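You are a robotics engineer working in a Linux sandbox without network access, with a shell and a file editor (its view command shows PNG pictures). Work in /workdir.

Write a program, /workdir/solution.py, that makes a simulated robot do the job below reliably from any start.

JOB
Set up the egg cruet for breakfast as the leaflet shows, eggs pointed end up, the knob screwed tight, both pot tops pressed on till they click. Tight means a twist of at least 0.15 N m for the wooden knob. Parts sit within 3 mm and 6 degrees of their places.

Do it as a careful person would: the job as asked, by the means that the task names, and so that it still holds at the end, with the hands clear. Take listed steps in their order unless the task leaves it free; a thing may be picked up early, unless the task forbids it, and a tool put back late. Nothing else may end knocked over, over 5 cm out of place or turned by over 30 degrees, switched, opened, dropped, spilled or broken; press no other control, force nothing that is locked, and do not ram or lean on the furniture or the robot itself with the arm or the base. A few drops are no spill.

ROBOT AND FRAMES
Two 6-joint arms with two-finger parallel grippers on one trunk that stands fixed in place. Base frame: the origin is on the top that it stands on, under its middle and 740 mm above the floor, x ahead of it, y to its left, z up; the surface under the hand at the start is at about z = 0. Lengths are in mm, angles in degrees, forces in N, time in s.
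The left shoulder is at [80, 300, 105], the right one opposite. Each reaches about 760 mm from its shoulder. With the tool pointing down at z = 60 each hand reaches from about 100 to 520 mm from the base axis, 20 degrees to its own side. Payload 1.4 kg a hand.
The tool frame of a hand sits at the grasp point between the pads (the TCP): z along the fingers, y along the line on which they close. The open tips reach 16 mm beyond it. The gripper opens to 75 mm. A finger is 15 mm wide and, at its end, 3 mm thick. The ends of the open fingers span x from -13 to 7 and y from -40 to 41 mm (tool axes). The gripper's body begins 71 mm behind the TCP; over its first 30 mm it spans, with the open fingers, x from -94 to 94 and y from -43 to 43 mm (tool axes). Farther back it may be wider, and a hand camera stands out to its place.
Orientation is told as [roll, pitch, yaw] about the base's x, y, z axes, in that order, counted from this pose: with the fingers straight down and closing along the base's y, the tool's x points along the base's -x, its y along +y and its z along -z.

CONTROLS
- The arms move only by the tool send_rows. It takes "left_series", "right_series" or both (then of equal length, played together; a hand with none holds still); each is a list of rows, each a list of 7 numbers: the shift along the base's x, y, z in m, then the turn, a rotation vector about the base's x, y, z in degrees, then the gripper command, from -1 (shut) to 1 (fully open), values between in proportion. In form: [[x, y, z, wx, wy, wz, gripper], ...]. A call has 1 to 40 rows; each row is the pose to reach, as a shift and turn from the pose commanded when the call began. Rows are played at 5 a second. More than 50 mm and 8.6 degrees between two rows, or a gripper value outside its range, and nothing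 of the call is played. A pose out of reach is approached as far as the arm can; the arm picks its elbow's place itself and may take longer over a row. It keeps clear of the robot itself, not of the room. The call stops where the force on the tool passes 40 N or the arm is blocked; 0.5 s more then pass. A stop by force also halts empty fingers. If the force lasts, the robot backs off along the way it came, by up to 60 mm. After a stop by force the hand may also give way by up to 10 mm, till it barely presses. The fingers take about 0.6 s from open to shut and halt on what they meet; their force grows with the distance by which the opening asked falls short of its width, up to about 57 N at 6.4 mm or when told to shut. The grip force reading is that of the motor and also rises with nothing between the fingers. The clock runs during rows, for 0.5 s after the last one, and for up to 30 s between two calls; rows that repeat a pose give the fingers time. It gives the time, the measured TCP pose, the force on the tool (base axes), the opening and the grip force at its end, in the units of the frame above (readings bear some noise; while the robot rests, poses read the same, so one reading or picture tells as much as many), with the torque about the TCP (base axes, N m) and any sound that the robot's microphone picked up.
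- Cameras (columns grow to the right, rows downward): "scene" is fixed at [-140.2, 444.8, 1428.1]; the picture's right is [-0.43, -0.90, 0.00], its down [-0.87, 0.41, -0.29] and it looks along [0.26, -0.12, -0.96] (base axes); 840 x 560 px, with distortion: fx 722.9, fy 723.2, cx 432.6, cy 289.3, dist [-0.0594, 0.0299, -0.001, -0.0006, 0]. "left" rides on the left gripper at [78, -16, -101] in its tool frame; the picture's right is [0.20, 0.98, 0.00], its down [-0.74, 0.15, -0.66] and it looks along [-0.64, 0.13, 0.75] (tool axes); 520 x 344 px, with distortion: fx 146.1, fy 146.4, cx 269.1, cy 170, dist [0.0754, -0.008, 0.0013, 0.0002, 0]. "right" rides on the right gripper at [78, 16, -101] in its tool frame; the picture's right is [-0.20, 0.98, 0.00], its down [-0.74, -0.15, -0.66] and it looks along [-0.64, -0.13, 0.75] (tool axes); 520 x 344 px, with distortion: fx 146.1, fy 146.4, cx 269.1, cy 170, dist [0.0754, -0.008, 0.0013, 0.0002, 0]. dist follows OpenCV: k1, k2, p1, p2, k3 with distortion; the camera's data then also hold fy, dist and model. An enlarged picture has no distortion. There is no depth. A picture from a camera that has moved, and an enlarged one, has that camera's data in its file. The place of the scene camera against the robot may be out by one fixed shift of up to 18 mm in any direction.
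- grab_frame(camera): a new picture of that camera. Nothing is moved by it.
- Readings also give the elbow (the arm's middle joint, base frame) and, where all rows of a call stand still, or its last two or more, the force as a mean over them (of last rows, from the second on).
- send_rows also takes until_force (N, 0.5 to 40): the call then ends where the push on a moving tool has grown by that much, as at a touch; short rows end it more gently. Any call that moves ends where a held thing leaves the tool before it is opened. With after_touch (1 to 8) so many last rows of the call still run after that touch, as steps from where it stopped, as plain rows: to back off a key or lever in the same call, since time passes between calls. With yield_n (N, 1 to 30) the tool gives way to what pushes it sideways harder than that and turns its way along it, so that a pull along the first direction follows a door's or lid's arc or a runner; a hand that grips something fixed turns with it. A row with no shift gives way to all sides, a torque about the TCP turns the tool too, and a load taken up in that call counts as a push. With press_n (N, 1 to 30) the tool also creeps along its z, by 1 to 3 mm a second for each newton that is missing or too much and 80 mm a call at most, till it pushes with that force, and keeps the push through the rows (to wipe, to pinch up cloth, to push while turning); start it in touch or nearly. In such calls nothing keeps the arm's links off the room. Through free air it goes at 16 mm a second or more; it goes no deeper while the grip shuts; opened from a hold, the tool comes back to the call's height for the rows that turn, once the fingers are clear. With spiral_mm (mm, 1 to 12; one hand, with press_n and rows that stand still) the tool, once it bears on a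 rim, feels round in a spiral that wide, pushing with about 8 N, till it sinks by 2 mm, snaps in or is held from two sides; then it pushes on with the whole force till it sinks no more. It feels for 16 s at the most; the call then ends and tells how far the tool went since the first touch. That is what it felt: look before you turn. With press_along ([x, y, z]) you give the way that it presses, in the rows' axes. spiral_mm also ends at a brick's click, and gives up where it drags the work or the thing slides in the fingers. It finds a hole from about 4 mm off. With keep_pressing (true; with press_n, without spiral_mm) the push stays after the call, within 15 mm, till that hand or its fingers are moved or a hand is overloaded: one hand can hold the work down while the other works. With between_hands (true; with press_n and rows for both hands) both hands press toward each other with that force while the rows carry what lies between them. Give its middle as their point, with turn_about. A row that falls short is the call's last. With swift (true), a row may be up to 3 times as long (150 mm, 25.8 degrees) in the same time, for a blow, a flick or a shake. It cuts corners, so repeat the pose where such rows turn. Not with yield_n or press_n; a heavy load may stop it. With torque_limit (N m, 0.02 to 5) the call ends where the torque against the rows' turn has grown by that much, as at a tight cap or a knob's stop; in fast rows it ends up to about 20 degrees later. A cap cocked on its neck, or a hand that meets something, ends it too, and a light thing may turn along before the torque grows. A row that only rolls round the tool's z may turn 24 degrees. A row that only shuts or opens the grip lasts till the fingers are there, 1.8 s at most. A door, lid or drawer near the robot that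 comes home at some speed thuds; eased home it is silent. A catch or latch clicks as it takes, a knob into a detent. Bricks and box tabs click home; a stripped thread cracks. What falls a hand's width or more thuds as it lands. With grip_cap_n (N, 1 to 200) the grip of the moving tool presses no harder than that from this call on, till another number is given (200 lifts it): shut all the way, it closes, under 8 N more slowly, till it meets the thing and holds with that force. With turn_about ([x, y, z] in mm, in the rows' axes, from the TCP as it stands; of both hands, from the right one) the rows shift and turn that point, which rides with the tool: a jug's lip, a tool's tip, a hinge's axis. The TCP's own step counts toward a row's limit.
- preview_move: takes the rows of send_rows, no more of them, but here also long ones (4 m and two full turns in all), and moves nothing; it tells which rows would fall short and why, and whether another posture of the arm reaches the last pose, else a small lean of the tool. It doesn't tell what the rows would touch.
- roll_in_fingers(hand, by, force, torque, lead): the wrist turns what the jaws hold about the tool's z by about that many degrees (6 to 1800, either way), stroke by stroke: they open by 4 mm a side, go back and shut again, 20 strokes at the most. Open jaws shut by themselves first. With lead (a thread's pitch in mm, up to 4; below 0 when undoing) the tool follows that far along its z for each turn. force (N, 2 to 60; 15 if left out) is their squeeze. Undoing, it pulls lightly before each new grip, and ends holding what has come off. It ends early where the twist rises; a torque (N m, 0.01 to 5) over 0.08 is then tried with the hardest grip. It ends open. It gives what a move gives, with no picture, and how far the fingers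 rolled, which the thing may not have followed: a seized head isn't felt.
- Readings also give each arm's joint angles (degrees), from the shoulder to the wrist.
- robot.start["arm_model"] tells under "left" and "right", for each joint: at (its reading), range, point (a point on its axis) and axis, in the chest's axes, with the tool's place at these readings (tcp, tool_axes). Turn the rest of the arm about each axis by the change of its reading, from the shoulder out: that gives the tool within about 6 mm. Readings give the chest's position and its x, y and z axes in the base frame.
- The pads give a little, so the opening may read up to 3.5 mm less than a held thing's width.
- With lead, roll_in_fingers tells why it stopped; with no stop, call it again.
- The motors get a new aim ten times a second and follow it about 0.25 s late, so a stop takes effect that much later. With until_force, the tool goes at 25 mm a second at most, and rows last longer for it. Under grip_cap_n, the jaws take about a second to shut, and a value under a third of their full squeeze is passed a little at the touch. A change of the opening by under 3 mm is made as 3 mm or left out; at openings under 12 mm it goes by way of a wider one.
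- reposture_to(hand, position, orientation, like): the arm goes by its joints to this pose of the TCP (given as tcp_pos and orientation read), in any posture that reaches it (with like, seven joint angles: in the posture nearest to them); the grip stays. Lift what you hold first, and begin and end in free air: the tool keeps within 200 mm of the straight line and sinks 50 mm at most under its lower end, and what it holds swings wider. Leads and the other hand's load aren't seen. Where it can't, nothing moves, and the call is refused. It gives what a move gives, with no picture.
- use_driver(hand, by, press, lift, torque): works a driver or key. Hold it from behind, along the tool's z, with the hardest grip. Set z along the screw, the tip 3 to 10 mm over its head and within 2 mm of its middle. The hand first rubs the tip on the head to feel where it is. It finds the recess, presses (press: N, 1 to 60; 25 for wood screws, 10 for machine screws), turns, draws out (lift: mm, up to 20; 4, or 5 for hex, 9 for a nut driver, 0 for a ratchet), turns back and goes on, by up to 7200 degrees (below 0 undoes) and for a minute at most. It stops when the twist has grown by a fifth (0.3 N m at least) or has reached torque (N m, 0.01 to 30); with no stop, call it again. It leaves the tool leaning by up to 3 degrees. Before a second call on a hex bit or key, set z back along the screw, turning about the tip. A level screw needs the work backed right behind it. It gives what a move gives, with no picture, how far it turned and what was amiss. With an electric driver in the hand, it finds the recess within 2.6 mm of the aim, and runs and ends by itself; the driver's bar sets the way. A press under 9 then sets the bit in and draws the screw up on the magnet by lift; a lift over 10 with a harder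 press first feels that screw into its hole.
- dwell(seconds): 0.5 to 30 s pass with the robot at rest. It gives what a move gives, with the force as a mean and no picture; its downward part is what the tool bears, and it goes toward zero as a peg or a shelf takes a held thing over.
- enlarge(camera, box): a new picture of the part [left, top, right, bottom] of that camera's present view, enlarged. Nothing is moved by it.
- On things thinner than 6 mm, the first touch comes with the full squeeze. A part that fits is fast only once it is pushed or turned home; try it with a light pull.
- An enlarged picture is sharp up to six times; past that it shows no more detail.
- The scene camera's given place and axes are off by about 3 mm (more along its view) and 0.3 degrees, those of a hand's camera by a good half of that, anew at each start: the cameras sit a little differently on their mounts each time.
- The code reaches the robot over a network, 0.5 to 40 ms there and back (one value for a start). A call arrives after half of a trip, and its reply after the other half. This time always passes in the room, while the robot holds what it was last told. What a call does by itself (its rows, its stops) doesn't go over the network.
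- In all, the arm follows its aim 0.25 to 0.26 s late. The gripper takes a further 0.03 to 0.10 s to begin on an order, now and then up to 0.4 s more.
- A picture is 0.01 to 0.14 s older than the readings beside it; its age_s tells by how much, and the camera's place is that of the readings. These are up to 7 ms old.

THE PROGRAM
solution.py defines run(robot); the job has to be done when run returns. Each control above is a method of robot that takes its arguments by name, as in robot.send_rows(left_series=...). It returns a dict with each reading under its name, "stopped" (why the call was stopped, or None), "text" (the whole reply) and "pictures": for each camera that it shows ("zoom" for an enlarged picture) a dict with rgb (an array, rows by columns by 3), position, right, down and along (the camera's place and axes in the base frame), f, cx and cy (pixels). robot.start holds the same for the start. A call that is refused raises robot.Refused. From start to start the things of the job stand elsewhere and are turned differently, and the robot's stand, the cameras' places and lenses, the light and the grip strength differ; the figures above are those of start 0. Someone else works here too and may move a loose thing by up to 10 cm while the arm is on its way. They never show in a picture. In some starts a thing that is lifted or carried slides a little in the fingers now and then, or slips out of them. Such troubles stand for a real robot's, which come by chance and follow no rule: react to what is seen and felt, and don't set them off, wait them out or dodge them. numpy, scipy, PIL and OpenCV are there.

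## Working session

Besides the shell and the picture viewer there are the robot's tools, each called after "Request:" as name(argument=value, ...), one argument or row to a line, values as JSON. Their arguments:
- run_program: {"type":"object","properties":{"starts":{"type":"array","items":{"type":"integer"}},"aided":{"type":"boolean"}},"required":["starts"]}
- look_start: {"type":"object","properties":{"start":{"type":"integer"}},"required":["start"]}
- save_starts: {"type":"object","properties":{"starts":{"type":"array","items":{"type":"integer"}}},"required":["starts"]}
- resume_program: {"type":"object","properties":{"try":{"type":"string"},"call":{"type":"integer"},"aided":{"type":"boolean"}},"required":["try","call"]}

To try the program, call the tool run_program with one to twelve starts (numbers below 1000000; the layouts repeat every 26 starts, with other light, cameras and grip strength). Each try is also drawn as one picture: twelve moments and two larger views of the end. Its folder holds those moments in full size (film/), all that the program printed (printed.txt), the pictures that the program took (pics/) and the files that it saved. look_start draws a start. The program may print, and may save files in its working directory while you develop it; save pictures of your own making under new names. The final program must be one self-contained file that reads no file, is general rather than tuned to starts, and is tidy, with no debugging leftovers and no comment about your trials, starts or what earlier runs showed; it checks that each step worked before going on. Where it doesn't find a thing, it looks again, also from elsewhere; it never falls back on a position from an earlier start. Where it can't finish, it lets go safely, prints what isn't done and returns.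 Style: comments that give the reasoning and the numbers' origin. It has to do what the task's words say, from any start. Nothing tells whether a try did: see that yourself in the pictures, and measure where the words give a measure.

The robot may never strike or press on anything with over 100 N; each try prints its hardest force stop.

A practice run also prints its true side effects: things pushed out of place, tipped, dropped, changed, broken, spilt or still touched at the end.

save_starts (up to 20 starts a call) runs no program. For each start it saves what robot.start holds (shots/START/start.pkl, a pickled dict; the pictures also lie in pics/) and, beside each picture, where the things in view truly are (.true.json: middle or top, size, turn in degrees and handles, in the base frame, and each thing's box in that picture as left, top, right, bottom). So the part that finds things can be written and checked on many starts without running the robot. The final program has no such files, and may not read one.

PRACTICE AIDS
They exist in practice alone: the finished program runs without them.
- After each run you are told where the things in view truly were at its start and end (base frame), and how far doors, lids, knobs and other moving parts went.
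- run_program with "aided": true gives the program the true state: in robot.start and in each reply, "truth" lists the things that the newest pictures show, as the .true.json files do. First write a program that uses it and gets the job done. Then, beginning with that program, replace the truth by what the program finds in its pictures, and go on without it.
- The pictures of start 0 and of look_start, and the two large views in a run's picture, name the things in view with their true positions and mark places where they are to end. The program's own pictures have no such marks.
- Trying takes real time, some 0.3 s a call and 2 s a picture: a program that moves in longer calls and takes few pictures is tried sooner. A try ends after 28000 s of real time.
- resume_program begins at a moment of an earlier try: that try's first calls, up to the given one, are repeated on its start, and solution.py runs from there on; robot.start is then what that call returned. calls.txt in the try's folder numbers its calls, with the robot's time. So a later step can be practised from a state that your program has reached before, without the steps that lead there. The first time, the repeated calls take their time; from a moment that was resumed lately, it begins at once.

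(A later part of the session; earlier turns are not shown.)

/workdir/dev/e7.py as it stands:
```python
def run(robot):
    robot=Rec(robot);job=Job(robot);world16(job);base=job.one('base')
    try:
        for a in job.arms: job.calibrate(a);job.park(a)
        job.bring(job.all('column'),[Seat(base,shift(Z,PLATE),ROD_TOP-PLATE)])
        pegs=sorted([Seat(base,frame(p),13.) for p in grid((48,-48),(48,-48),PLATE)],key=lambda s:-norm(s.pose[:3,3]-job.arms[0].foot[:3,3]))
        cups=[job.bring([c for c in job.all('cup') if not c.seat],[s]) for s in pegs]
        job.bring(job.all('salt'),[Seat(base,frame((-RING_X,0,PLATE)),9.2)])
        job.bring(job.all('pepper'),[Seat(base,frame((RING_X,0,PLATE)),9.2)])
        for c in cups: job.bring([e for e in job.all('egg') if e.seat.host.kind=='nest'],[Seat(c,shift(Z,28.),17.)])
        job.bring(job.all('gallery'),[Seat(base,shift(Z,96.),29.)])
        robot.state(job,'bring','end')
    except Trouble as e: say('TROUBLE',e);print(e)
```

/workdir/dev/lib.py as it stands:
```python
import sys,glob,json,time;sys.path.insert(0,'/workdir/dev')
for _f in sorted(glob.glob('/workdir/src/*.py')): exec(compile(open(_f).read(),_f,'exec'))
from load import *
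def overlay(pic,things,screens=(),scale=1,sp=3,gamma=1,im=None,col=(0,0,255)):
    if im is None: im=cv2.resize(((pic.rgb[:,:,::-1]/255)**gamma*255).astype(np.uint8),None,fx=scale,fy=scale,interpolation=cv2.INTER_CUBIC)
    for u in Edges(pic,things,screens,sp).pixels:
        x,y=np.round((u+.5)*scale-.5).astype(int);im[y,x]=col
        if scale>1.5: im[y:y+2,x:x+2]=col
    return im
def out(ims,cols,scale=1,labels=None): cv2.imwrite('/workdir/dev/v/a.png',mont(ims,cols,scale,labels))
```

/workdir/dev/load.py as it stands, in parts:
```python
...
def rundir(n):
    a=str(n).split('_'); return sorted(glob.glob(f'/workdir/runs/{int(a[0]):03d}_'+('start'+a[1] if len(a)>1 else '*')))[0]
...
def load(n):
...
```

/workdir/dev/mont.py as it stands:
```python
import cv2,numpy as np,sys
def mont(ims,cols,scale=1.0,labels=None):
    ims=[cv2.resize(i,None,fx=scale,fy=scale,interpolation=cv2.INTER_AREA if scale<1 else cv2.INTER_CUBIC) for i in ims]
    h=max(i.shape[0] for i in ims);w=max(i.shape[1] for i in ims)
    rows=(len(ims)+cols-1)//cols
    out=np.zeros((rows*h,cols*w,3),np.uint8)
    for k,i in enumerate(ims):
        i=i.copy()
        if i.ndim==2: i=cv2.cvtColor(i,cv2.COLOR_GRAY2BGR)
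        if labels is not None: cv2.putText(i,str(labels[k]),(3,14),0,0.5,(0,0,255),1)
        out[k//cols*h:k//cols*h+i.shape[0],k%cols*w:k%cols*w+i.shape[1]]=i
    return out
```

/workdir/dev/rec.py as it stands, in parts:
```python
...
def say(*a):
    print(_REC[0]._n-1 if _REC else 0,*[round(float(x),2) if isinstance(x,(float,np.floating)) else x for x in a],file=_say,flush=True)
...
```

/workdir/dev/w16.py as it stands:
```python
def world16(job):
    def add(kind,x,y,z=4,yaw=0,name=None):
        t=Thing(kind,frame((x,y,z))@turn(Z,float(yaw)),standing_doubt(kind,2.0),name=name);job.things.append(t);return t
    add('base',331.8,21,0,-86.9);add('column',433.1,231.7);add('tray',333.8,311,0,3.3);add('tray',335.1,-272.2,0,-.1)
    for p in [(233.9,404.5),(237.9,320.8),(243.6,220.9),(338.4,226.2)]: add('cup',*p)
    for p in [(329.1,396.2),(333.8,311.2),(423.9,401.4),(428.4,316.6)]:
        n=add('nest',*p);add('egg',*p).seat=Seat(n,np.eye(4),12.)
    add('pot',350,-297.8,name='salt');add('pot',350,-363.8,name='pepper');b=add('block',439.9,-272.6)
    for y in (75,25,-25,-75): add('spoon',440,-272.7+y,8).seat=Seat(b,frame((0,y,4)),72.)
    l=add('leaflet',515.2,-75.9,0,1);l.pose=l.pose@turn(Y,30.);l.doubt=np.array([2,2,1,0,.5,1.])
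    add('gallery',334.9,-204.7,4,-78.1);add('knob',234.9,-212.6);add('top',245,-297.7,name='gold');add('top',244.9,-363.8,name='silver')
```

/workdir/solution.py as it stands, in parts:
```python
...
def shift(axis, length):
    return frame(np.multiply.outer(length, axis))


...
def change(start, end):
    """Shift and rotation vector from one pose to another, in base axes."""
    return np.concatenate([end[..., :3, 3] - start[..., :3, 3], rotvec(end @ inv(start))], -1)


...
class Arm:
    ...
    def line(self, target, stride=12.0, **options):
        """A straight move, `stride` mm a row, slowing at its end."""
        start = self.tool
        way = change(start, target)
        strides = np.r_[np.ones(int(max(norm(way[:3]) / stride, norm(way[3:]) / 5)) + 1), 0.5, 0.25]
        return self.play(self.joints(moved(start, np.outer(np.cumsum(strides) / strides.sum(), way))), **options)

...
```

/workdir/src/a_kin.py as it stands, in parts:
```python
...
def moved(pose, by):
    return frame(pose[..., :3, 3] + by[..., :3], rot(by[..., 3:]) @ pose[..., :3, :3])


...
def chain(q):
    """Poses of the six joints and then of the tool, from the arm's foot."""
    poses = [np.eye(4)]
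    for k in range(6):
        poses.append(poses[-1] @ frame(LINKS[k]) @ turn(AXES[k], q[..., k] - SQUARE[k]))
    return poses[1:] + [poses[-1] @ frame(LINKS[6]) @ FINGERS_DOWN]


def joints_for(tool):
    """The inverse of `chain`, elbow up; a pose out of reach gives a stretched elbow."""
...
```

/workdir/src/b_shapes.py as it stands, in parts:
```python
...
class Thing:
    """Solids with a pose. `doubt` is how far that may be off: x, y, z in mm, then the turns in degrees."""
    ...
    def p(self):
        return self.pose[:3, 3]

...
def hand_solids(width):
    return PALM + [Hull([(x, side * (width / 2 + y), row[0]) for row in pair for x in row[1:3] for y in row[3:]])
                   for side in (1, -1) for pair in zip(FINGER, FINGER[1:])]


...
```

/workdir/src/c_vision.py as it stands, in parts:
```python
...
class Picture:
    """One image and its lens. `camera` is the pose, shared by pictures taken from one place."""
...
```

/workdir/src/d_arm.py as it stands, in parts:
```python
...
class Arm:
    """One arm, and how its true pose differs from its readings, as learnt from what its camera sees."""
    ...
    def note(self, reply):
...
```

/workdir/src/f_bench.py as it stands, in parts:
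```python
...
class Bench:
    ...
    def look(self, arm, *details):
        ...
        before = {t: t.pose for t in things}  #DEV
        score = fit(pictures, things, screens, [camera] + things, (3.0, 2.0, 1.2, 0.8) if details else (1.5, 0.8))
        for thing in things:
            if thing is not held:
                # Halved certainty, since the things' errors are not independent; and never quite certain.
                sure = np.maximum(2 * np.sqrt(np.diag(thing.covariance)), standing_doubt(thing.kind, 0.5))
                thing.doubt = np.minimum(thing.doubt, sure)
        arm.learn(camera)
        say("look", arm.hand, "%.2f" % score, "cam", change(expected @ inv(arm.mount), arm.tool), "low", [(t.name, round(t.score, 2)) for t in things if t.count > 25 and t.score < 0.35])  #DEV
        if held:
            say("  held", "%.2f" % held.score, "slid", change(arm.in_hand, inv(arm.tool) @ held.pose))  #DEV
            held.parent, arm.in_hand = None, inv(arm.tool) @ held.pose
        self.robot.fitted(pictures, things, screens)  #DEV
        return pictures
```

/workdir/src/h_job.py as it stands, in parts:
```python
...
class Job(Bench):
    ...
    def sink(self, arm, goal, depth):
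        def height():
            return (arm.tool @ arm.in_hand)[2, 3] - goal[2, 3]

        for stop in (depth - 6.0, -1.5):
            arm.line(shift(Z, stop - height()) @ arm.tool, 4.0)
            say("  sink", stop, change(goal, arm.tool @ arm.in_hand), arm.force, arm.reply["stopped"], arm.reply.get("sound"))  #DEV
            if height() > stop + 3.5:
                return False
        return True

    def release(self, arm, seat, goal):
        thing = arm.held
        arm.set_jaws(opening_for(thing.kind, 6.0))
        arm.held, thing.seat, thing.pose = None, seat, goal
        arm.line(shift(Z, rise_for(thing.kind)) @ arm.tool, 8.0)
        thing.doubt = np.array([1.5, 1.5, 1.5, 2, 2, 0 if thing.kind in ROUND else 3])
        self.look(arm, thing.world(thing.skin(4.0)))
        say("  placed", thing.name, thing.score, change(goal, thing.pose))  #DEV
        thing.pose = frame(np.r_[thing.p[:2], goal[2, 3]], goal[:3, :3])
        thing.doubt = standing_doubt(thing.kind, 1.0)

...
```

Request:
run_program(
  starts=[16],
  aided=true,
)

```text
start 16: the program ran to its end; ended at 75 s after 47 calls; force stops 0; side effects: ec column is still touched; picture: runs/012_start16/film.png
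truly, at the start (base frame, mm): cruet base middle [332.0, 21.0, 63.0], turned -87.0 degrees; column middle [433.0, 232.0, 45.0], turned -87.0 degrees; teal egg cup middle [234.0, 405.0, 27.0], turned 40.0 degrees; boiled egg middle [329.0, 396.0, 32.0], turned -87.0 degrees; teal egg cup middle [238.0, 321.0, 27.0], turned 4.0 degrees; boiled egg middle [334.0, 311.0, 32.0], turned -87.0 degrees; teal egg cup middle [244.0, 221.0, 27.0], turned -87.0 degrees; boiled egg middle [424.0, 401.0, 32.0], turned -87.0 degrees; teal egg cup middle [338.0, 226.0, 27.0], turned -87.0 degrees; boiled egg middle [428.0, 317.0, 32.0], turned -87.0 degrees; salt pot middle [350.0, -298.0, 31.0], turned -90.0 degrees; pepper pot middle [350.0, -364.0, 31.0], turned -90.0 degrees; spoon gallery middle [335.0, -205.0, 13.0], turned -78.0 degrees; egg spoon middle [440.0, -198.0, 61.0], turned -90.0 degrees; egg spoon middle [440.0, -248.0, 61.0], turned -90.0 degrees; egg spoon middle [440.0, -298.0, 61.0], turned -90.0 degrees
truly, at the end (base frame, mm): cruet base middle [332.0, 21.0, 63.0], turned -87.0 degrees; column middle [332.0, 21.0, 57.0], turned -132.0 degrees; teal egg cup middle [234.0, 405.0, 27.0], turned 40.0 degrees; boiled egg middle [329.0, 396.0, 32.0], turned -87.0 degrees; teal egg cup middle [244.0, 221.0, 27.0], turned -87.0 degrees; boiled egg middle [424.0, 401.0, 32.0], turned -87.0 degrees; boiled egg middle [428.0, 317.0, 32.0], turned -87.0 degrees; salt pot middle [350.0, -298.0, 31.0], turned -90.0 degrees; pepper pot middle [350.0, -364.0, 31.0], turned -90.0 degrees; spoon gallery middle [335.0, -205.0, 13.0], turned -78.0 degrees; egg spoon middle [440.0, -198.0, 61.0], turned -90.0 degrees; egg spoon middle [440.0, -248.0, 61.0], turned -90.0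 degrees; egg spoon middle [440.0, -298.0, 61.0], turned -90.0 degrees; egg spoon middle [440.0, -348.0, 61.0], turned -90.0 degrees; silver pot top middle [245.0, -364.0, 14.0], turned -90.0 degrees; gold pot top middle [245.0, -298.0, 14.0], turned -90.0 degrees
not in
```

```bash
cd /workdir && cat runs/012_start16/say.txt; cat > dev/sh.py <<'E'
# sh.py RUN cols scale [w|z|r] call call ...: pictures of looks with the fitted model (w wide, z zoom, r raw zoom)
exec(open('/workdir/dev/lib.py').read())
def states(run):
    f=open(rundir(run)+'/states.pkl','rb');S=[]
    while True:
        try: S.append(pickle.load(f))
        except Exception: return S
if __name__=='__main__':
    run=sys.argv[1];L,P=load(run);F={s[0]:s for s in states(run) if s[1]=='fitted'};ims=[];lab=[];mode='z'
    for a in sys.argv[4:]:
        if not a.isdigit(): mode=a;continue
        n,_,(k,cam,hand),T=F[min(x for x in F if x>=int(a))];c=Thing('camera',cam);T=[Thing(t[0],t[1]) for t in T]
        ps=[p for p in P.values() if p['call']<=n][-k:];p=ps[0] if mode in'wW' else ps[-1];pic=Picture(p,c)
        h=Thing('hand',hand,solids=hand_solids(p['read'][p['cam']+'_width']),margin=.5)
        ims.append(((pic.rgb[:,:,::-1]/255)**.75*255).astype(np.uint8) if mode in'rW' else overlay(pic,T,[h],sp=4,gamma=.75,col=(0,255,0)));lab.append(str(n))
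    out(ims,int(sys.argv[2]),float(sys.argv[3]),lab)
E
```

```text
0 travel left 2 [ 1.16 -9.68 98.37 71.31 -0.   -0.  ]
3 look left 0.68 cam [ 0.18 -3.15  3.9  -2.44 -1.63  0.44] low []
3 travel left 2 [-24.48  -9.56 100.48  70.14  29.99  55.52]
5 look left 0.69 cam [ 0.41 -1.03 -0.92 -0.21  0.39  0.09] low []
5 travel left 2 [ 25.01   0.73  91.13  68.23 -29.4  -53.58]
7 look left 0.60 cam [-0.94  1.77  0.17  0.12 -0.19  0.13] low [('salt', np.float64(0.35))]
7 travel left 2 [ 1.16 11.82 77.49 65.69 -0.   -0.  ]
9 look left 0.75 cam [-0.36  1.39  0.22  0.05 -0.12  0.28] low []
9 errors [-6.07  1.09  0.67 -0.02  0.05  0.15  0.62 -0.02 -0.41 -1.21 -2.44  0.67  0.12 -0.04 -0.07  0.01  0.03 -0.  ]
9 travel left 2 [ 55.   -14.28  95.8   73.49   0.    -0.  ]
10 travel right 2 [10.15 -9.68 98.37 71.31 -0.   -0.  ]
13 look right 0.63 cam [ 0.83 -0.34  5.02 -2.97 -3.09  3.45] low []
13 travel right 2 [-15.49  -9.56 100.48  70.14  29.99  55.52]
15 look right 0.57 cam [-0.7  -1.9  -0.71 -0.18 -0.25  0.26] low [('cup', np.float64(0.33)), ('cup', np.float64(0.3))]
15 travel right 2 [ 33.99   0.73  91.13  68.23 -29.4  -53.58]
17 look right 0.70 cam [-1.15  0.52  0.58  0.09  0.07  0.14] low []
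17 travel right 2 [10.15 11.82 77.49 65.69 -0.   -0.  ]
19 look right 0.72 cam [ 0.12  0.9  -0.31 -0.15 -0.05  0.06] low []
19 errors [-9.96  2.93 -0.   -0.09 -0.06  0.14  0.56 -0.04 -0.5  -2.   -2.08  3.94  0.03  0.03 -0.07  0.04  0.01 -0.02]
19 travel right 2 [-55.   -14.28  95.8   73.49  -0.     0.  ]
20 MOVE column left 0.17 to [332.17  22.26  14.  ]
21 travel left 3 [-11.04  15.46  89.37  56.8    0.85  -5.13]
24 look left 0.73 cam [-0.79  1.53 -1.25  0.08 -0.24  0.2 ] low []
24   thing column 0.7 495.0 [433.09 231.26   4.  ]
30 look left 0.71 cam [-0.87 -0.01  0.46  0.08 -0.11  0.1 ] low []
30   thing column 0.62 506.0 [433.27 231.12   4.  ] off [-0.8   0.1   0.95  0.05 -0.19  0.19]
31   at [ 0.2   0.31  1.14  0.15 -0.23 -0.08] [1.2 0.2 1.4]
32   shut 20.2 23.5 [-1.    0.71 -1.22  0.2   0.28 -0.11] [-1.2  1.4  0.2]
34 look left 0.71 cam [ 0.13 -0.02 -0.11  0.13 -0.03  0.03] low []
34   held 0.59 slid [-0.24  0.   -0.26  0.63  0.85 -0.  ]
37 look left 0.72 cam [-0.06 -0.25 -0.13  0.09  0.02  0.12] low []
37   held 0.62 slid [ 0.04 -0.03  0.01  0.07  0.05  0.  ]
37   lifted 20.2 tilt 1.82 [ 0.5 -0.1 -1.6]
37 travel left 4 [-44.47  19.76  67.31  75.83  -6.53 -27.58]
40 look left 0.66 cam [ 0.95  1.43 -0.89  0.86 -0.49 -0.14] low []
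40   held 0.62 slid [-0.17  0.1  -0.   -0.05 -0.14 -0.  ]
40   hover [ 3.87  2.67 12.34  0.55 -0.25  0.32]
44 look left 0.66 cam [ 0.27  0.58  0.28 -0.14  0.02  0.11] low [('spoon', np.float64(0.28))]
44   held 0.60 slid [ 0.04 -0.03  0.09  0.08  0.15  0.  ]
44   hover [ 0.19  0.44  0.72 -0.12 -0.01 -0.11]
45   sink 105.0 [ -0.74   1.27 104.79  -0.05   0.11  -0.14] [ 2.3 -1.8  0.9] None None
47   sink -1.5 [ 1.04  0.47  2.24 -0.57 -0.54  0.01] [ 3.8 -3.3  1. ] None None
47 TROUBLE not in
```

```bash
cd /workdir && rm -f dev/v/a.png && python dev/sh.py 12 3 0.9 w 30 z 30 37 w 44 z 44 r 44
```

```text
(no output)
```

View /workdir/dev/v/a.png

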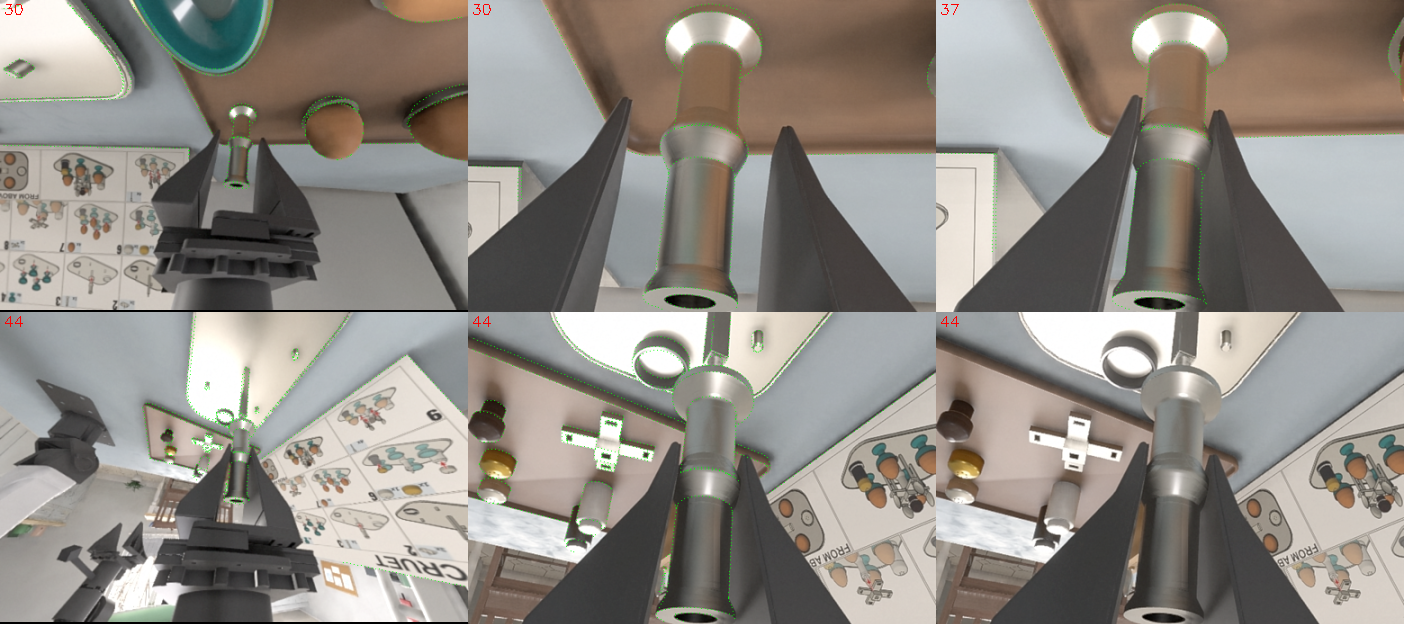

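```bash
cd /workdir && python - <<'E'
p='/workdir/src/h_job.py';s=open(p).read()
a=s.index("        for stop in (depth - 6.0, -1.5):");b=s.index("    def release")
s=s[:a]+'''        asked = height()
        for stop in (depth - 6.0, -1.5, -3.5, -5.5):
            arm.line(shift(Z, stop - asked) @ arm.tool, 4.0)
            asked = stop
            say("  sink", stop, change(goal, arm.tool @ arm.in_hand), arm.force, arm.reply["stopped"], arm.reply.get("sound"))  #DEV
            if height() < 0.3 or height() > stop + 5.0:
                break
        return height() < 2.5

'''+s[b:]
open(p,'w').write(s)
p='/workdir/src/f_bench.py';s=open(p).read()
s=s.replace("(t.name, round(t.score, 2))","f'{t.name}{t.score:.2f}'");open(p,'w').write(s)
E
cat src/*.py dev/rec.py dev/w16.py dev/e7.py > solution.py
```

```text
(no output)
```

Request:
run_program(
  starts=[16],
  aided=true,
)

```text
start 16: the program ran to its end; ended at 516 s after 347 calls; force stops 0; side effects: ec egg2 is still touched; ec cup3 is still touched; picture: runs/013_start16/film.png
truly, at the start (base frame, mm): cruet base middle [332.0, 21.0, 63.0], turned -87.0 degrees; column middle [433.0, 232.0, 45.0], turned -87.0 degrees; teal egg cup middle [234.0, 405.0, 27.0], turned 40.0 degrees; boiled egg middle [329.0, 396.0, 32.0], turned -87.0 degrees; teal egg cup middle [238.0, 321.0, 27.0], turned 4.0 degrees; boiled egg middle [334.0, 311.0, 32.0], turned -87.0 degrees; teal egg cup middle [244.0, 221.0, 27.0], turned -87.0 degrees; boiled egg middle [424.0, 401.0, 32.0], turned -87.0 degrees; teal egg cup middle [338.0, 226.0, 27.0], turned -87.0 degrees; boiled egg middle [428.0, 317.0, 32.0], turned -87.0 degrees; salt pot middle [350.0, -298.0, 31.0], turned -90.0 degrees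; pepper pot middle [350.0, -364.0, 31.0], turned -90.0 degrees; spoon gallery middle [335.0, -205.0, 13.0], turned -78.0 degrees; egg spoon middle [440.0, -198.0, 61.0], turned -90.0 degrees; egg spoon middle [440.0, -248.0, 61.0], turned -90.0 degrees; egg spoon middle [440.0, -298.0, 61.0], turned -90.0 degrees
truly, at the end (base frame, mm): cruet base middle [332.0, 21.0, 63.0], turned -87.0 degrees; column middle [332.0, 20.0, 55.0], turned -131.0 degrees; teal egg cup middle [377.0, 72.0, 37.0], turned -17.0 degrees; boiled egg middle [329.0, 396.0, 32.0], turned -87.0 degrees; teal egg cup middle [282.0, 65.0, 37.0], turned -8.0 degrees; boiled egg middle [334.0, 311.0, 32.0], turned -87.0 degrees; teal egg cup middle [287.0, -30.0, 37.0], turned -129.0 degrees; boiled egg middle [381.0, -25.0, 73.0], turned -143.0 degrees; teal egg cup middle [383.0, -25.0, 37.0], turned -113.0 degrees; boiled egg middle [428.0, 316.0, 32.0], turned -87.0 degrees; salt pot middle [327.0, 119.0, 41.0], turned -27.0 degrees; pepper pot middle [338.0, -76.0, 41.0], turned -27.0 degrees; spoon gallery middle [335.0, -205.0, 13.0], turned -78.0 degrees; egg spoon middle [440.0, -198.0, 61.0], turned -90.0 degrees; egg spoon middle [440.0, -248.0, 61.0], turned -90.0 degrees; egg spoon middle [440.0, -298.0, 61.0], turned -90.0 degrees
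not in
```

```bash
cd /workdir; awk '$1>44' runs/013_start16/say.txt | grep -v -e travel -e 'low \[\]' | cut -c1-130 | head -150
```

```text
49   held 0.63 slid [ 0.07 -0.03 -0.01  0.02  0.05  0.  ]
49   hover [0.09 1.01 0.87 0.07 0.01 0.14]
52   held 0.61 slid [-0.    0.05  0.04 -0.04  0.03  0.  ]
52   hover [-0.47 -0.13  0.43  0.23  0.13 -0.1 ]
53   sink 105.0 [ -0.32  -0.12 102.79   0.33   0.17   0.  ] [-4.5  3.6 -4.1] None None
55   sink -1.5 [ 0.18 -0.06  0.76 -0.   -0.43 -0.05] [ 0.   0.7 -0.1] None None
56   sink -3.5 [ 0.1  -0.24  0.78 -0.1  -0.46 -0.05] [1.1 0.2 2.2] None None
57   sink -5.5 [ 0.31 -0.33  0.68 -0.1  -0.46 -0.05] [ 2.2 -1.5  3.4] None None
61   placed column 0.65 [-0.5  -0.28  0.19  0.37  0.09 -0.  ]
61 MOVE cup left 0.0 to [382.41 -24.51  14.  ]
65   thing cup 0.71 518.0 [338.69 225.96   4.  ]
73   thing cup 0.7 568.0 [338.21 226.05   4.  ] off [ 1.59  1.56  1.8   0.07 -0.14  0.36]
74   at [ 0.47 -0.17  0.46  0.09  0.27  0.03] [ 0.4 -0.2  0.9]
75   shut 47.6 11.8 [-1.23  0.32 -2.57  0.15  0.46 -0.07] [-0.2  0.1  0.3]
77   held 0.72 slid [-0.08 -0.11  0.38  0.03  0.25 -0.  ]
80   held 0.73 slid [ 0.14 -0.06 -0.13  0.04  0.07 -0.  ]
80   lifted 47.6 tilt 0.97 [-1.   1.7 -3.5]
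84   held 0.73 slid [-0.14  0.03  0.01 -0.03 -0.12  0.  ]
84   hover [ 3.54  1.76 14.66 -0.36 -0.41 -0.19]
89   held 0.67 slid [ 0.22 -0.03 -0.27  0.12 -0.04 -0.  ]
89   hover [-0.08  2.08 -2.08  0.32  0.31 -0.04]
94   held 0.69 slid [-0.23 -0.02  0.21 -0.06 -0.07  0.  ]
94   hover [-0.76 -1.06  1.52  0.   -0.17 -0.11]
99   held 0.67 slid [ 0.1  -0.01  0.06  0.04  0.14 -0.  ]
99   hover [ 0.62 -0.01 -0.73  0.19  0.05  0.01]
100   sink 7.0 [ 0.64 -0.36  8.07  0.19  0.05  0.01] [1.4 0.  0.3] None None
101   sink -1.5 [ 1.16 -0.02  0.07  0.19  0.05  0.11] [ 1.9 -1.1  0.5] None None
105   placed cup 0.72 [ 0.43 -0.3  -0.08  0.16  0.31  0.  ]
105 MOVE cup left 0.22 to [286.63 -29.19  14.  ]
109   thing cup 0.69 510.0 [244.49 220.45   4.  ]
115   thing cup 0.68 563.0 [243.69 220.69   4.  ] off [ 0.54 -0.08  2.02 -0.18 -0.11  0.04]
116   at [-0.25  0.53  0.32 -0.18  0.03  0.13] [-3.7  1.7 -0.6]
117   shut 47.8 11.2 [-0.27  0.03 -0.81 -0.04  0.18  0.03] [-0.4  0.7  0.8]
119   held 0.70 slid [ 0.31 -0.38 -0.05  0.06  0.25 -0.  ]
122   held 0.73 slid [ 0.09 -0.07 -0.07  0.04  0.04  0.  ]
122   lifted 47.8 tilt 1.07 [-0.5  0.1 -1. ]
126   held 0.72 slid [-0.21  0.12  0.43 -0.05  0.1   0.  ]
126   hover [-2.51 -2.31 13.31  0.27 -0.6  -0.42]
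130   held 0.72 slid [ 0.11 -0.01 -0.09 -0.01  0.05  0.  ]
130   hover [ 0.79  1.4   0.07 -0.28  0.1   0.2 ]
133   held 0.72 slid [-0.03 -0.01  0.15  0.04  0.04  0.  ]
133   hover [ 0.7   0.4   0.16  0.   -0.26 -0.08]
136   held 0.70 slid [-0.   -0.01 -0.08 -0.02 -0.01  0.  ]
136   hover [ 0.42  0.04  0.42  0.14 -0.17  0.04]
137   sink 7.0 [ 0.15 -0.27  7.22  0.14 -0.17 -0.06] [ 0.5  0.3 -0.3] None None
138   sink -1.5 [ 0.04 -0.35 -0.4   0.24 -0.16 -0.06] [ 1.  -0.7  1. ] None None
142   placed cup 0.71 [-0.17  0.31  0.03  0.45 -0.18 -0.  ]
142 MOVE cup left 0.18 to [376.26  71.94  14.  ]
147   thing cup 0.73 515.0 [234.21 404.78   4.  ]
152   thing cup 0.68 565.0 [234.21 404.76   4.  ] off [-0.76  0.78  2.24  0.04 -0.01  0.24]
154   at [ 0.05  0.25  0.29  0.11 -0.28  0.09] [-0.7  0.1  0.8]
155   shut 48.1 12.4 [-0.64  0.04 -1.85 -0.04  0.04  0.04] [-1.5  1.1 -0.4]
157   held 0.70 slid [ 0.02  0.54 -0.06  0.08  0.12  0.  ]
160   held 0.71 slid [ 0.04  0.03 -0.03 -0.06  0.03  0.  ]
160   lifted 48.1 tilt 0.8 [-3.3 -0.1 -3.9]
164   held 0.74 slid [-0.13 -0.02  0.13  0.03 -0.03 -0.  ]
164   hover [-1.75  4.27 12.15 -0.52  0.09  0.37]
169   held 0.71 slid [ 0.07 -0.   -0.08 -0.03  0.01 -0.  ]
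169   hover [-1.11  0.71 -2.26  0.25  0.06 -0.09]
174   held 0.73 slid [-0.07  0.01  0.02 -0.   -0.05 -0.  ]
174   hover [ 0.84  0.28  0.08 -0.09 -0.13 -0.04]
179   held 0.72 slid [ 0.03 -0.   -0.    0.01  0.02 -0.  ]
179   hover [-0.06  0.49 -0.05  0.02  0.24 -0.08]
180   sink 7.0 [-0.9  -0.07  7.07 -0.08  0.13 -0.21] [ 0.2 -0.2  0.6] None None
181   sink -1.5 [-1.21 -0.3   0.17 -0.07  0.14 -0.21] [ 2.4 -0.8  2.7] None None
185   placed cup 0.74 [-1.04  0.06  0.34 -0.03  0.37 -0.  ]
185 MOVE cup left 0.2 to [281.09  66.18  14.  ]
189   thing cup 0.7 505.0 [238.01 321.04   4.  ]
194   thing cup 0.67 561.0 [237.81 321.07   4.  ] off [-0.33  0.21  1.04  0.26 -0.05  0.57]
195   at [-0.01 -0.07  0.89 -0.07 -0.1   0.02] [-1.6 -0.2  0.7]
196   shut 48.6 9.4 [-0.44 -0.39 -0.37 -0.03  0.35 -0.2 ] [ 0.   0.2 -0.2]
198   held 0.68 slid [ 0.2  -0.63 -0.05  0.01 -0.01 -0.  ]
201   held 0.70 slid [ 0.02 -0.05  0.05  0.02  0.05 -0.  ]
201   lifted 48.6 tilt 0.45 [-0.7 -0.8 -1.2]
204   held 0.76 slid [-0.05 -0.03  0.17  0.07  0.07 -0.  ]
204   hover [-0.26  0.38 15.96 -0.66 -0.54  0.37]
209 look left 0.67 cam [ 0.29 -0.05 -0.22  0.03 -0.01 -0.06] low ['column0.32']
209   held 0.74 slid [ 0.09  0.02 -0.07 -0.02  0.07 -0.  ]
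209   hover [ 0.07  1.25 -2.03  0.12 -0.08  0.02]
213   held 0.74 slid [ 0.   -0.01  0.    0.01  0.01 -0.  ]
213   hover [-0.11  0.11  0.72  0.02  0.12 -0.04]
214   sink 7.0 [ 0.34  0.35  6.36 -0.05  0.05  0.15] [ 2.2 -2.8  1.8] None None
215   sink -1.5 [ 0.55 -1.03  0.11 -0.25 -0.17 -0.05] [ 1.3 -0.6  2.5] None None
219   placed cup 0.72 [-0.03 -0.49  0.11  0.16  0.15 -0.  ]
219 MOVE salt right 0.41 to [326.2  118.82  14.  ]
225   thing salt 0.79 265.0 [ 349.87 -297.78    4.  ]
232   thing salt 0.68 295.0 [ 349.76 -297.63    4.  ] off [ 0.16 -0.33  0.93 -0.19 -0.16 -0.16]
233   at [-0.14 -0.44 -0.09 -0.19 -0.06 -0.16] [0.2 0.4 1.6]
234   shut 31.2 19.2 [-0.73 -0.24 -0.81 -0.18  0.04 -0.16] [0.2 0.2 1. ]
236   held 0.75 slid [ 0.03 -0.23  0.08  0.07 -0.46 -0.  ]
239   held 0.77 slid [-0.01 -0.02  0.03  0.02 -0.06 -0.  ]
239   lifted 31.2 tilt 0.29 [-1.3  0.4 -3.5]
243   held 0.64 slid [-0.02  0.02 -0.02 -0.03  0.01 -0.  ]
243   hover [ 6.78 -4.1   8.28 -0.86  0.19  0.05]
248   held 0.64 slid [ 0.09 -0.01 -0.05  0.03  0.11  0.  ]
248   hover [-1.67  0.72  0.21  0.04 -0.02  0.07]
253   held 0.66 slid [ 0.04  0.01  0.02 -0.02  0.08  0.  ]
253   hover [-0.21 -2.29 -3.77 -0.3   0.28 -0.14]
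257   held 0.69 slid [ 0.02  0.   -0.01  0.    0.    0.  ]
257   hover [-0.91  0.09 -2.25  0.13  0.12  0.02]
260   held 0.64 slid [-0.13 -0.02 -0.07  0.02 -0.22 -0.  ]
260   hover [-0.12  0.17  2.55  0.33 -0.19  0.01]
261   sink 3.2 [-0.3  -0.66  3.62  0.43 -0.03 -0.11] [-1.  -0.5 -1.3] None None
262   sink -1.5 [ 0.39 -0.17  0.67  0.6  -0.14 -0.1 ] [ 0.3  0.9 -0.7] None None
263   sink -3.5 [ 0.08  0.03 -0.03  0.59 -0.14 -0.  ] [-2.6 -2.8  0.4] None None
267   placed salt 0.78 [ 0.28 -0.05  0.49  0.53 -0.2  -0.  ]
267 MOVE pepper right 0.01 to [335.67 -77.47  14.  ]
272   thing pepper 0.64 255.0 [ 350.13 -364.44    4.  ]
278   thing pepper 0.64 293.0 [ 350.33 -363.95    4.  ] off [1.04 1.68 1.03 0.04 0.15 0.32]
280   at [ 0.28  0.1   0.68  0.23  0.09 -0.03] [-0.2  0.4  1.7]
281   shut 31.1 18.6 [-0.11  0.61 -0.63  0.32  0.06 -0.01] [1.3 0.3 1. ]
283   held 0.61 slid [ 0.2   0.57 -0.24 -0.09 -0.07 -0.  ]
286   held 0.59 slid [-0.07 -0.09 -0.02  0.12 -0.2  -0.  ]
286   lifted 31.1 tilt 0.54 [-1.6  0.7 -3. ]
290   held 0.65 slid [ 0.03  0.15 -0.06 -0.16  0.   -0.  ]
290   hover [-0.55 -3.55 15.92  0.27 -0.4  -0.77]
293   held 0.66 slid [ 0.12 -0.06 -0.11  0.1   0.02  0.  ]
293   hover [-0.23  1.88  1.08  0.06 -0.16  0.45]
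298   held 0.64 slid [ 0.04 -0.01 -0.04  0.02  0.    0.  ]
298   hover [-1.42  0.18  0.41 -0.1   0.28  0.22]
302   held 0.64 slid [-0.03 -0.    0.03 -0.01 -0.01  0.  ]
302   hover [-0.44  0.52  0.37  0.13  0.14 -0.13]
303   sink 3.2 [-0.31  1.22  6.45  0.28 -0.15 -0.15] [-0.3 -0.1  0. ] None None
304   sink -1.5 [-0.12  1.07  0.73  0.2  -0.07 -0.05] [ 0.3 -0.7  0.2] None None
305   sink -3.5 [ 0.19  0.86  0.13  0.2  -0.08 -0.15] [0.5 1.4 1.3] None None
309   placed pepper 0.63 [ 0.19  0.31 -0.08 -0.38  0.25  0.  ]
309 MOVE egg left 0.1 to [382.61 -24.76  42.  ]
315   thing egg 0.74 182.0 [423.77 401.73   4.  ]
323   thing egg 0.66 217.0 [423.64 401.67   4.  ] off [ 0.07 -0.63  2.96 -0.12  0.01 -0.19]
324   at [ 0.57 -0.14  0.39 -0.07 -0.19 -0.19] [ 0.2 -0.1  0.7]
325   shut 40.4 6.2 [-0.03 -0.47 -2.02 -0.1  -0.09 -0.09] [1.3 1.1 0.4]
327   held 0.68 slid [ 0.18 -0.48  0.49  0.16  2.38  0.  ]
330   held 0.72 slid [ 1.39 -0.19 -0.39  0.47  3.2   0.01]
330   lifted 40.4 tilt 6.66 [-2.7  0.6 -2.4]
334   held 0.70 slid [ 0.65  0.05 -0.35  0.02  2.66 -0.01]
334   hover [ 1.48  2.32 17.82  1.17  1.53  0.13]
339   held 0.69 slid [0.44 0.2  0.32 0.47 1.31 0.  ]
339   hover [ 0.32  0.43  0.33  0.64  1.07 -0.26]
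344   held 0.71 slid [ 0.18 -0.11 -0.06  0.32  0.88  0.  ]
344   hover [ 0.26 -0.22 -0.23  0.19  0.78 -0.07]
345   sink 11.0 [-0.39 -0.01 12.2   0.13  0.7  -0.17] [ 2.3 -0.6  0. ] None None
346   sink -1.5 [ 0.15 -0.9   2.62 -0.21  0.34 -0.08] [-0.7 -0.5  0.4] None None
347   sink -3.5 [ 0.49 -1.43  2.54 -0.28  0.27 -0.08] [-0.3  0.1  1.1] None None
347 TROUBLE not in
```

```bash
cd /workdir && cat > dev/lag.py <<'E'
exec(open('/workdir/dev/lib.py').read())
L,P=load(sys.argv[1]);h=sys.argv[2];lo,hi=int(sys.argv[3]),int(sys.argv[4])
R=type('R',(),dict(start=L[0][3]));a=Arm(R,h);cmd=chain(a.q)[-1];t=0
for n,name,kw,r,tag in L:
    if h+'_series' in kw:
        row=np.array(kw[h+'_series'][-1]);c0=cmd;cmd=moved(cmd,np.r_[row[:3]*1000,row[3:6]]);q0=a.q;a.note(r)
        if lo<=n<=hi: print(n,len(kw[h+'_series']),'%.1f'%(r['t']-t),'ask',(row[:3]*1000).round(1),'lag',change(cmd,chain(a.q)[-1])[:3].round(1),'qlag',(a.q-joints_for(cmd)),r['stopped'] or '')
    t=r.get('t',t)
E
python dev/lag.py 13 left 62 106; python dev/lag.py 13 right 239 262; python - <<'E'
import sys;sys.path.insert(0,'/workdir/dev')
from load import *
L,P=load('13');print(L[75][3]['text'][:900]);print(L[75][3].keys())
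E
```

```text
62 3 2.2 ask [0. 0. 0.] lag [ 0.4  0.  -1.9] qlag [-0.03  0.11  0.27 -0.34  0.2   0.2 ] 
63 15 3.7 ask [  2.8 204.9 -33.6] lag [ 1.8 -0.9  1.8] qlag [-0.02  0.11 -0.52  0.15 -0.11 -0.1 ] 
66 11 3.2 ask [ -0.8   2.1 -10. ] lag [0.6 1.3 2.6] qlag [ 0.35 -0.28 -0.31  0.37 -0.11 -0.01] 
67 11 2.7 ask [ 1.2 -2.2 -0.8] lag [0.9 0.1 2.1] qlag [ 0.15 -0.   -0.49  0.4  -0.11  0.06] 
68 4 1.4 ask [ -0.4   1.2 -12.5] lag [0.2 0.2 1.3] qlag [ 0.13 -0.12 -0.18  0.22 -0.13  0.05] 
69 11 2.7 ask [ 0.8 -0.  -4.1] lag [0.3 1.7 2.7] qlag [ 0.38 -0.43 -0.18  0.35 -0.12 -0.23] 
70 11 2.7 ask [-0.1 -1.5 -1.4] lag [0.3 0.5 2.6] qlag [ 0.15 -0.42 -0.17  0.27 -0.09 -0.04] 
71 11 2.8 ask [-0.   1.3  0.1] lag [1.2 0.8 2.4] qlag [ 0.22 -0.29 -0.24  0.14 -0.01 -0.04] 
74 11 3.1 ask [-1.6 -1.5 -1.8] lag [1.7 0.7 2.9] qlag [ 0.21  0.03 -0.71  0.57  0.02  0.  ] 
75 3 2.5 ask [0. 0. 0.] lag [ 0.   1.2 -0.1] qlag [ 0.21  0.02  0.    0.06 -0.   -0.1 ] 
78 4 1.8 ask [ 0.   0.1 15. ] lag [-1.9  1.3 -3.9] qlag [ 0.13  0.36  0.5  -0.18  0.02 -0.02] 
81 20 5.1 ask [  47.8 -247.2   45.8] lag [-1.2  4.6 -0.1] qlag [ 0.29 -0.89  1.51 -0.27  0.01 -0.08] 
82 2 1.0 ask [ -0.1  -0.2 -17. ] lag [0.8 2.3 0.9] qlag [ 0.26 -0.1  -0.05  0.3  -0.   -0.15] 
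85 11 3.1 ask [ -3.2  -2.2 -14.5] lag [0.5 1.2 1.8] qlag [ 0.21 -0.22 -0.06  0.2  -0.16  0.01] 
86 11 2.8 ask [ 0.3  1.1 -0.9] lag [0.  0.7 2.6] qlag [ 0.08 -0.2  -0.26  0.37 -0.05  0.06] 
87 11 2.7 ask [ 0.5  0.6 -0.8] lag [0.4 2.4 0.8] qlag [ 0.25  0.09 -0.37  0.67 -0.01 -0.08] 
90 11 3.1 ask [-0.2 -1.8  2. ] lag [0.9 1.4 0.7] qlag [ 0.23  0.23 -0.56  0.59 -0.04  0.08] 
91 11 2.8 ask [-0.5  1.   0.1] lag [ 0.6  2.5 -3.5] qlag [ 0.3   0.21  0.42 -0.12 -0.06 -0.04] 
92 11 2.7 ask [ 0.2 -1.1  4.2] lag [-0.5  1.5 -1.9] qlag [0.06 0.15 0.16 0.17 0.08 0.04] 
95 11 3.3 ask [ 0.9  1.  -1.5] lag [ 0.1  2.1 -1.3] qlag [ 0.19 -0.11  0.47 -0.1   0.02  0.06] 
96 11 2.7 ask [-0.6 -0.6 -0.6] lag [-0.9  1.8  0.8] qlag [ 0.1  -0.15  0.06  0.41 -0.06  0.02] 
97 11 2.8 ask [ 1.1  0.3 -2. ] lag [-0.2  1.7  0.1] qlag [ 0.12 -0.04  0.03  0.3   0.05 -0.03] 
100 5 1.9 ask [ -0.   -0.2 -10.3] lag [-0.2  1.4  1.2] qlag [ 0.09  0.04 -0.34  0.6   0.06 -0.01] 
101 5 1.6 ask [-0.  -0.1 -8.5] lag [0.3 1.8 1.7] qlag [ 0.17  0.06 -0.5   0.73  0.06  0.02] 
102 3 1.3 ask [0. 0. 0.] lag [0.1 1.6 1.8] qlag [ 0.13  0.06 -0.51  0.74  0.05 -0.04] 
103 5 1.6 ask [ 0.   0.3 20. ] lag [-0.5  1.6 -2.8] qlag [ 0.08  0.    0.62 -0.23  0.05  0.  ] 
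106 3 1.8 ask [0. 0. 0.] lag [-0.7  1.6 -2.7] qlag [ 0.02 -0.04  0.67 -0.24  0.14 -0.04] 
240 20 5.1 ask [ 41.7 121.2 192. ] lag [-3.1 -1.2 -3.1] qlag [-0.03 -0.04  0.53  0.51 -0.02 -0.21] 
241 19 4.4 ask [ -58.4  279.3 -167.7] lag [ 0.3 -2.7 -4.5] qlag [-0.17  0.8  -0.53  0.91 -0.11  0.05] 
244 11 3.1 ask [-6.9  3.5 -8.4] lag [-3.1 -1.2 -3.6] qlag [ 0.24  0.51 -0.23  0.81 -0.04  0.1 ] 
245 11 2.7 ask [ 3.4 -1.4 -0.9] lag [-1.9 -1.5 -2.9] qlag [0.06 0.29 0.02 0.49 0.11 0.14] 
246 11 2.7 ask [-1.2  0.3 -0.8] lag [-2.1 -1.7 -2.6] qlag [ 0.07 -0.02  0.51  0.08  0.05 -0.09] 
249 11 3.2 ask [ 1.7 -0.7 -0.2] lag [-1.9 -1.2 -0.6] qlag [ 0.04  0.05 -0.05  0.53  0.14 -0.09] 
250 11 2.7 ask [-0.2 -0.5 -2. ] lag [-2.2  0.1 -0.1] qlag [ 0.23  0.25 -0.48  0.73  0.01  0.08] 
251 11 2.8 ask [ 0.4 -1.4 -0.4] lag [-2.  -1.8 -4.1] qlag [ 0.05  0.3   0.29  0.26  0.05 -0.05] 
254 11 3.1 ask [0.1 2.  3.7] lag [-2.2 -1.2 -1.7] qlag [ 0.18  0.35 -0.37  0.87 -0.13  0.04] 
255 11 2.7 ask [ 0.2 -0.6 -2.4] lag [-2.6 -1.3 -3.9] qlag [ 0.18  0.32  0.18  0.35 -0.04  0.07] 
258 11 3.2 ask [ 0.8 -0.   2.2] lag [-3.  -1.3 -1.3] qlag [ 0.23  0.06  0.05  0.59 -0.09 -0.03] 
261 6 2.1 ask [ -0.1   0.1 -13.5] lag [-3.1 -2.1 -0.9] qlag [ 0.11 -0.14  0.29  0.55  0.08 -0.11] 
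262 4 1.4 ask [-0.   0.  -4.7] lag [-2.4 -1.8  0.8] qlag [ 0.07 -0.22  0.07  0.65  0.1  -0.07] 
t: 125.3
left_tcp_pos: [335.9, 229.3, 49.1]
left_orientation: [2.4, -12.5, -16.7]
left_force: [-0.2, 0.1, 0.3]
left_mean force: [0.49, 0.0, 0.05]
left_wrist_torque: [-0.01, 0.01, 0.01]
left_width: 47.6
left_gripper_force: 11.8
left_joint angles: [15.8, 3.2, 0.0, 118.0, 46.3, 92.2, -0.9]
left_elbow: [93.1, 290.9, 369.1]
right_tcp_pos: [207.1, -505.7, 220.6]
right_orientation: [0.3, -25.4, -55.2]
right_force: [-0.1, 0.4, -0.6]
right_mean force: [0.23, -0.09, 0.18]
right_wrist_torque: [-0.02, 0.01, -0.05]
right_width: 75.0
right_gripper_force: 0.2
right_joint angles: [-54.6, -14.1, 0.0, 95.6, 73.0, 89.9, 0.5]
right_elbow: [34.0, -263.8, 361.0]
left joints allow a turn about the tool's z of: [120.0, -120.0]
chest position: [0.0, -0.0, 104.9]
chest axes: [[1.0, 0.0, 0.0], [0.0, 1.0, 0.0], [0.0, 0.0, 1.0]]
dict_keys(['stopped', 'text', 't', 'left_tcp_pos', 'left_orientation', 'left_force', 'left_mean force', 'left_wrist_torque', 'left_width', 'left_gripper_force', 'left_joint angles', 'left_elbow', 'right_tcp_pos', 'right_orientation', 'right_force', 'right_mean force', 'right_wrist_torque', 'right_width', 'right_gripper_force', 'right_joint angles', 'right_elbow', "left joints allow a turn about the tool's z of", 'chest position', 'chest axes', 'truth', 'pictures'])
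```

```bash
cd /workdir && cat dev/e4.py | head -50; tail -c 2500 runs/009_start16/printed.txt; echo; head -c 1500 dev/e5.py
```

```text
def run(robot):
    robot=Rec(robot)
    L=Arm0(robot,'left');R=Arm0(robot,'right')
    park(L);park(R)
    robot.grab_frame(camera='scene')
    rng=np.random.default_rng(1)
    for A in (L,R):
        s=SIDE[A.h];J=np.array([60,300*s,0.]);robot.tag='poses'
        jgo(A,J+[260,0,220],tool_axes(0,25))
        n=0
        while n<26:
            sw=s*rng.uniform(-60,25);p=J+rot([0,0,sw])@[rng.uniform(200,480),0,rng.uniform(150,200)]
            Rt=tool_axes(sw+rng.uniform(-90,90),rng.uniform(0,60))
            cam=p+Rt@[78,0,-101]
            if slack(A.h,p,Rt)<3 or p[0]>450 or cam[2]<160 or np.hypot(*(cam-J)[:2])<120 or min(cam[0],p[0])<170: continue
            n+=1;jgo(A,p,Rt);A.shift([0,0,0],hold=0);A.pic()
        robot.tag='back'
        p=J+rot([0,0,-25*s])@[300,0,160];Rt=tool_axes(-25*s,15);jgo(A,p,Rt);q=joints_for(A.h,p,Rt)
        for j in range(6):
            for d in (1,-1):
                rows=[]
                for a in (3,3,2,1,0,0):
                    _,_,pk,Rk=links(A.h,q+np.eye(6)[j]*a*d);rows.append([*((pk-p)/1000),*rotvec(Rk@Rt.T),1])
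                A.rows(rows);A.pic()
        if A is L:
            for nr in (1,6):
                robot.tag='still%d'%nr
                for k in range(15): A.rows([[0,0,0,0,0,0,1]]*nr)
            robot.tag='bob'
            for k in range(25): A.rows([[0,0,z/1000,0,0,0,1] for z in (10,10,7,4,2,0,0)])
            robot.tag='bob0'
            for k in range(25): A.rows([[0,0,z/1000,0,0,0,1] for z in (10,0)])
            robot.tag='down'
            for k in range(4):
                A.shift([0,0,20])
                for i in range(5): A.shift([0,0,-4],hold=0)
        robot.tag='pre'
        p0,R0=A.pose()
        for r,z,l in [(165,55,35),(140,20,0),(100,20,-20),(80,20,-35),(200,20,40),(120,20,10)]:
            t=robot.preview_move(**{A.h+'_series':[[*((J+[r,0,z]-p0)/1000),*rotvec(tool_axes(0,l)@R0.T),1]]})
            if A is L: print({k:v for k,v in t.items() if k!='truth'})
        park(A)


def run(robot):
    robot=Rec(robot)
    L=Arm0(robot,'left');R=Arm0(robot,'right')
    park(R)
    A=L;J=np.array([60,300,0.]);jgo(A,J+[300,0,160],tool_axes(0,20));p0,R0=A.pose();out=[]
    rng=np.random.default_rng(2)
    combos=[(z,l,0) for z in (20,60,120,200) for l in (-40,-20,0,20,40,60)]+[(rng.uniform(10,150),rng.uniform(-45,60),rng.uniform(-115,115)) for k in range(200)]
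    for z,l,y in combos:
        Rt=tool_axes(y,l);ps=[J+[r,0,z] for r in range(270,74,-5) if slack('left',J+[r,0,z],Rt)>1]
        if not ps: continue
        t=robot.preview_move(left_series=[[*((p-p0)/1000),*rotvec(Rt@R0.T),1] for p in ps]);out.append(('own',z,l,y,ps,t['text']))
    for z,l,y in [(z,l,y) for z in (20,60,120,200) for l in (0,30) for y in (-90,-150)]:
        Rt=tool_axes(y,l);ps=[np.array([x,0,z]) for x in range(180,-10,-5) if slack('left',[x,0,z],Rt)>1]
        if not ps: continue
        t=robot.preview_move(left_series=[[*((p-p0)/1000),*rotvec(Rt@R0.T),1] for p in ps]);out.append(('mast',z,l,y,ps,t['text']))
    _pk.dump(out,open('pre.pkl','wb'))
    # the mast, the right arm's foot and its gripper, seen by the left camera
    jgo(L,[230,60,150],tool_axes(-110,35));pic=L.pic();zoom0(robot,'left',proj0(pic,[0,0,60]),150);zoom0(robot,'left',proj0(pic,[60,-300,40]),110)
    jgo(L,[120,40,150],tool_axes(-90,35));pic=L.pic();zoom0(robot,'left',proj0(pic,[60,-300,40]),110)
    jgo(R,[300,-300,200],tool_axes(0,25))
    jgo(L,[250,70,200],tool_axes(-90,40));robot.tag='grip'
    for y,l,
```

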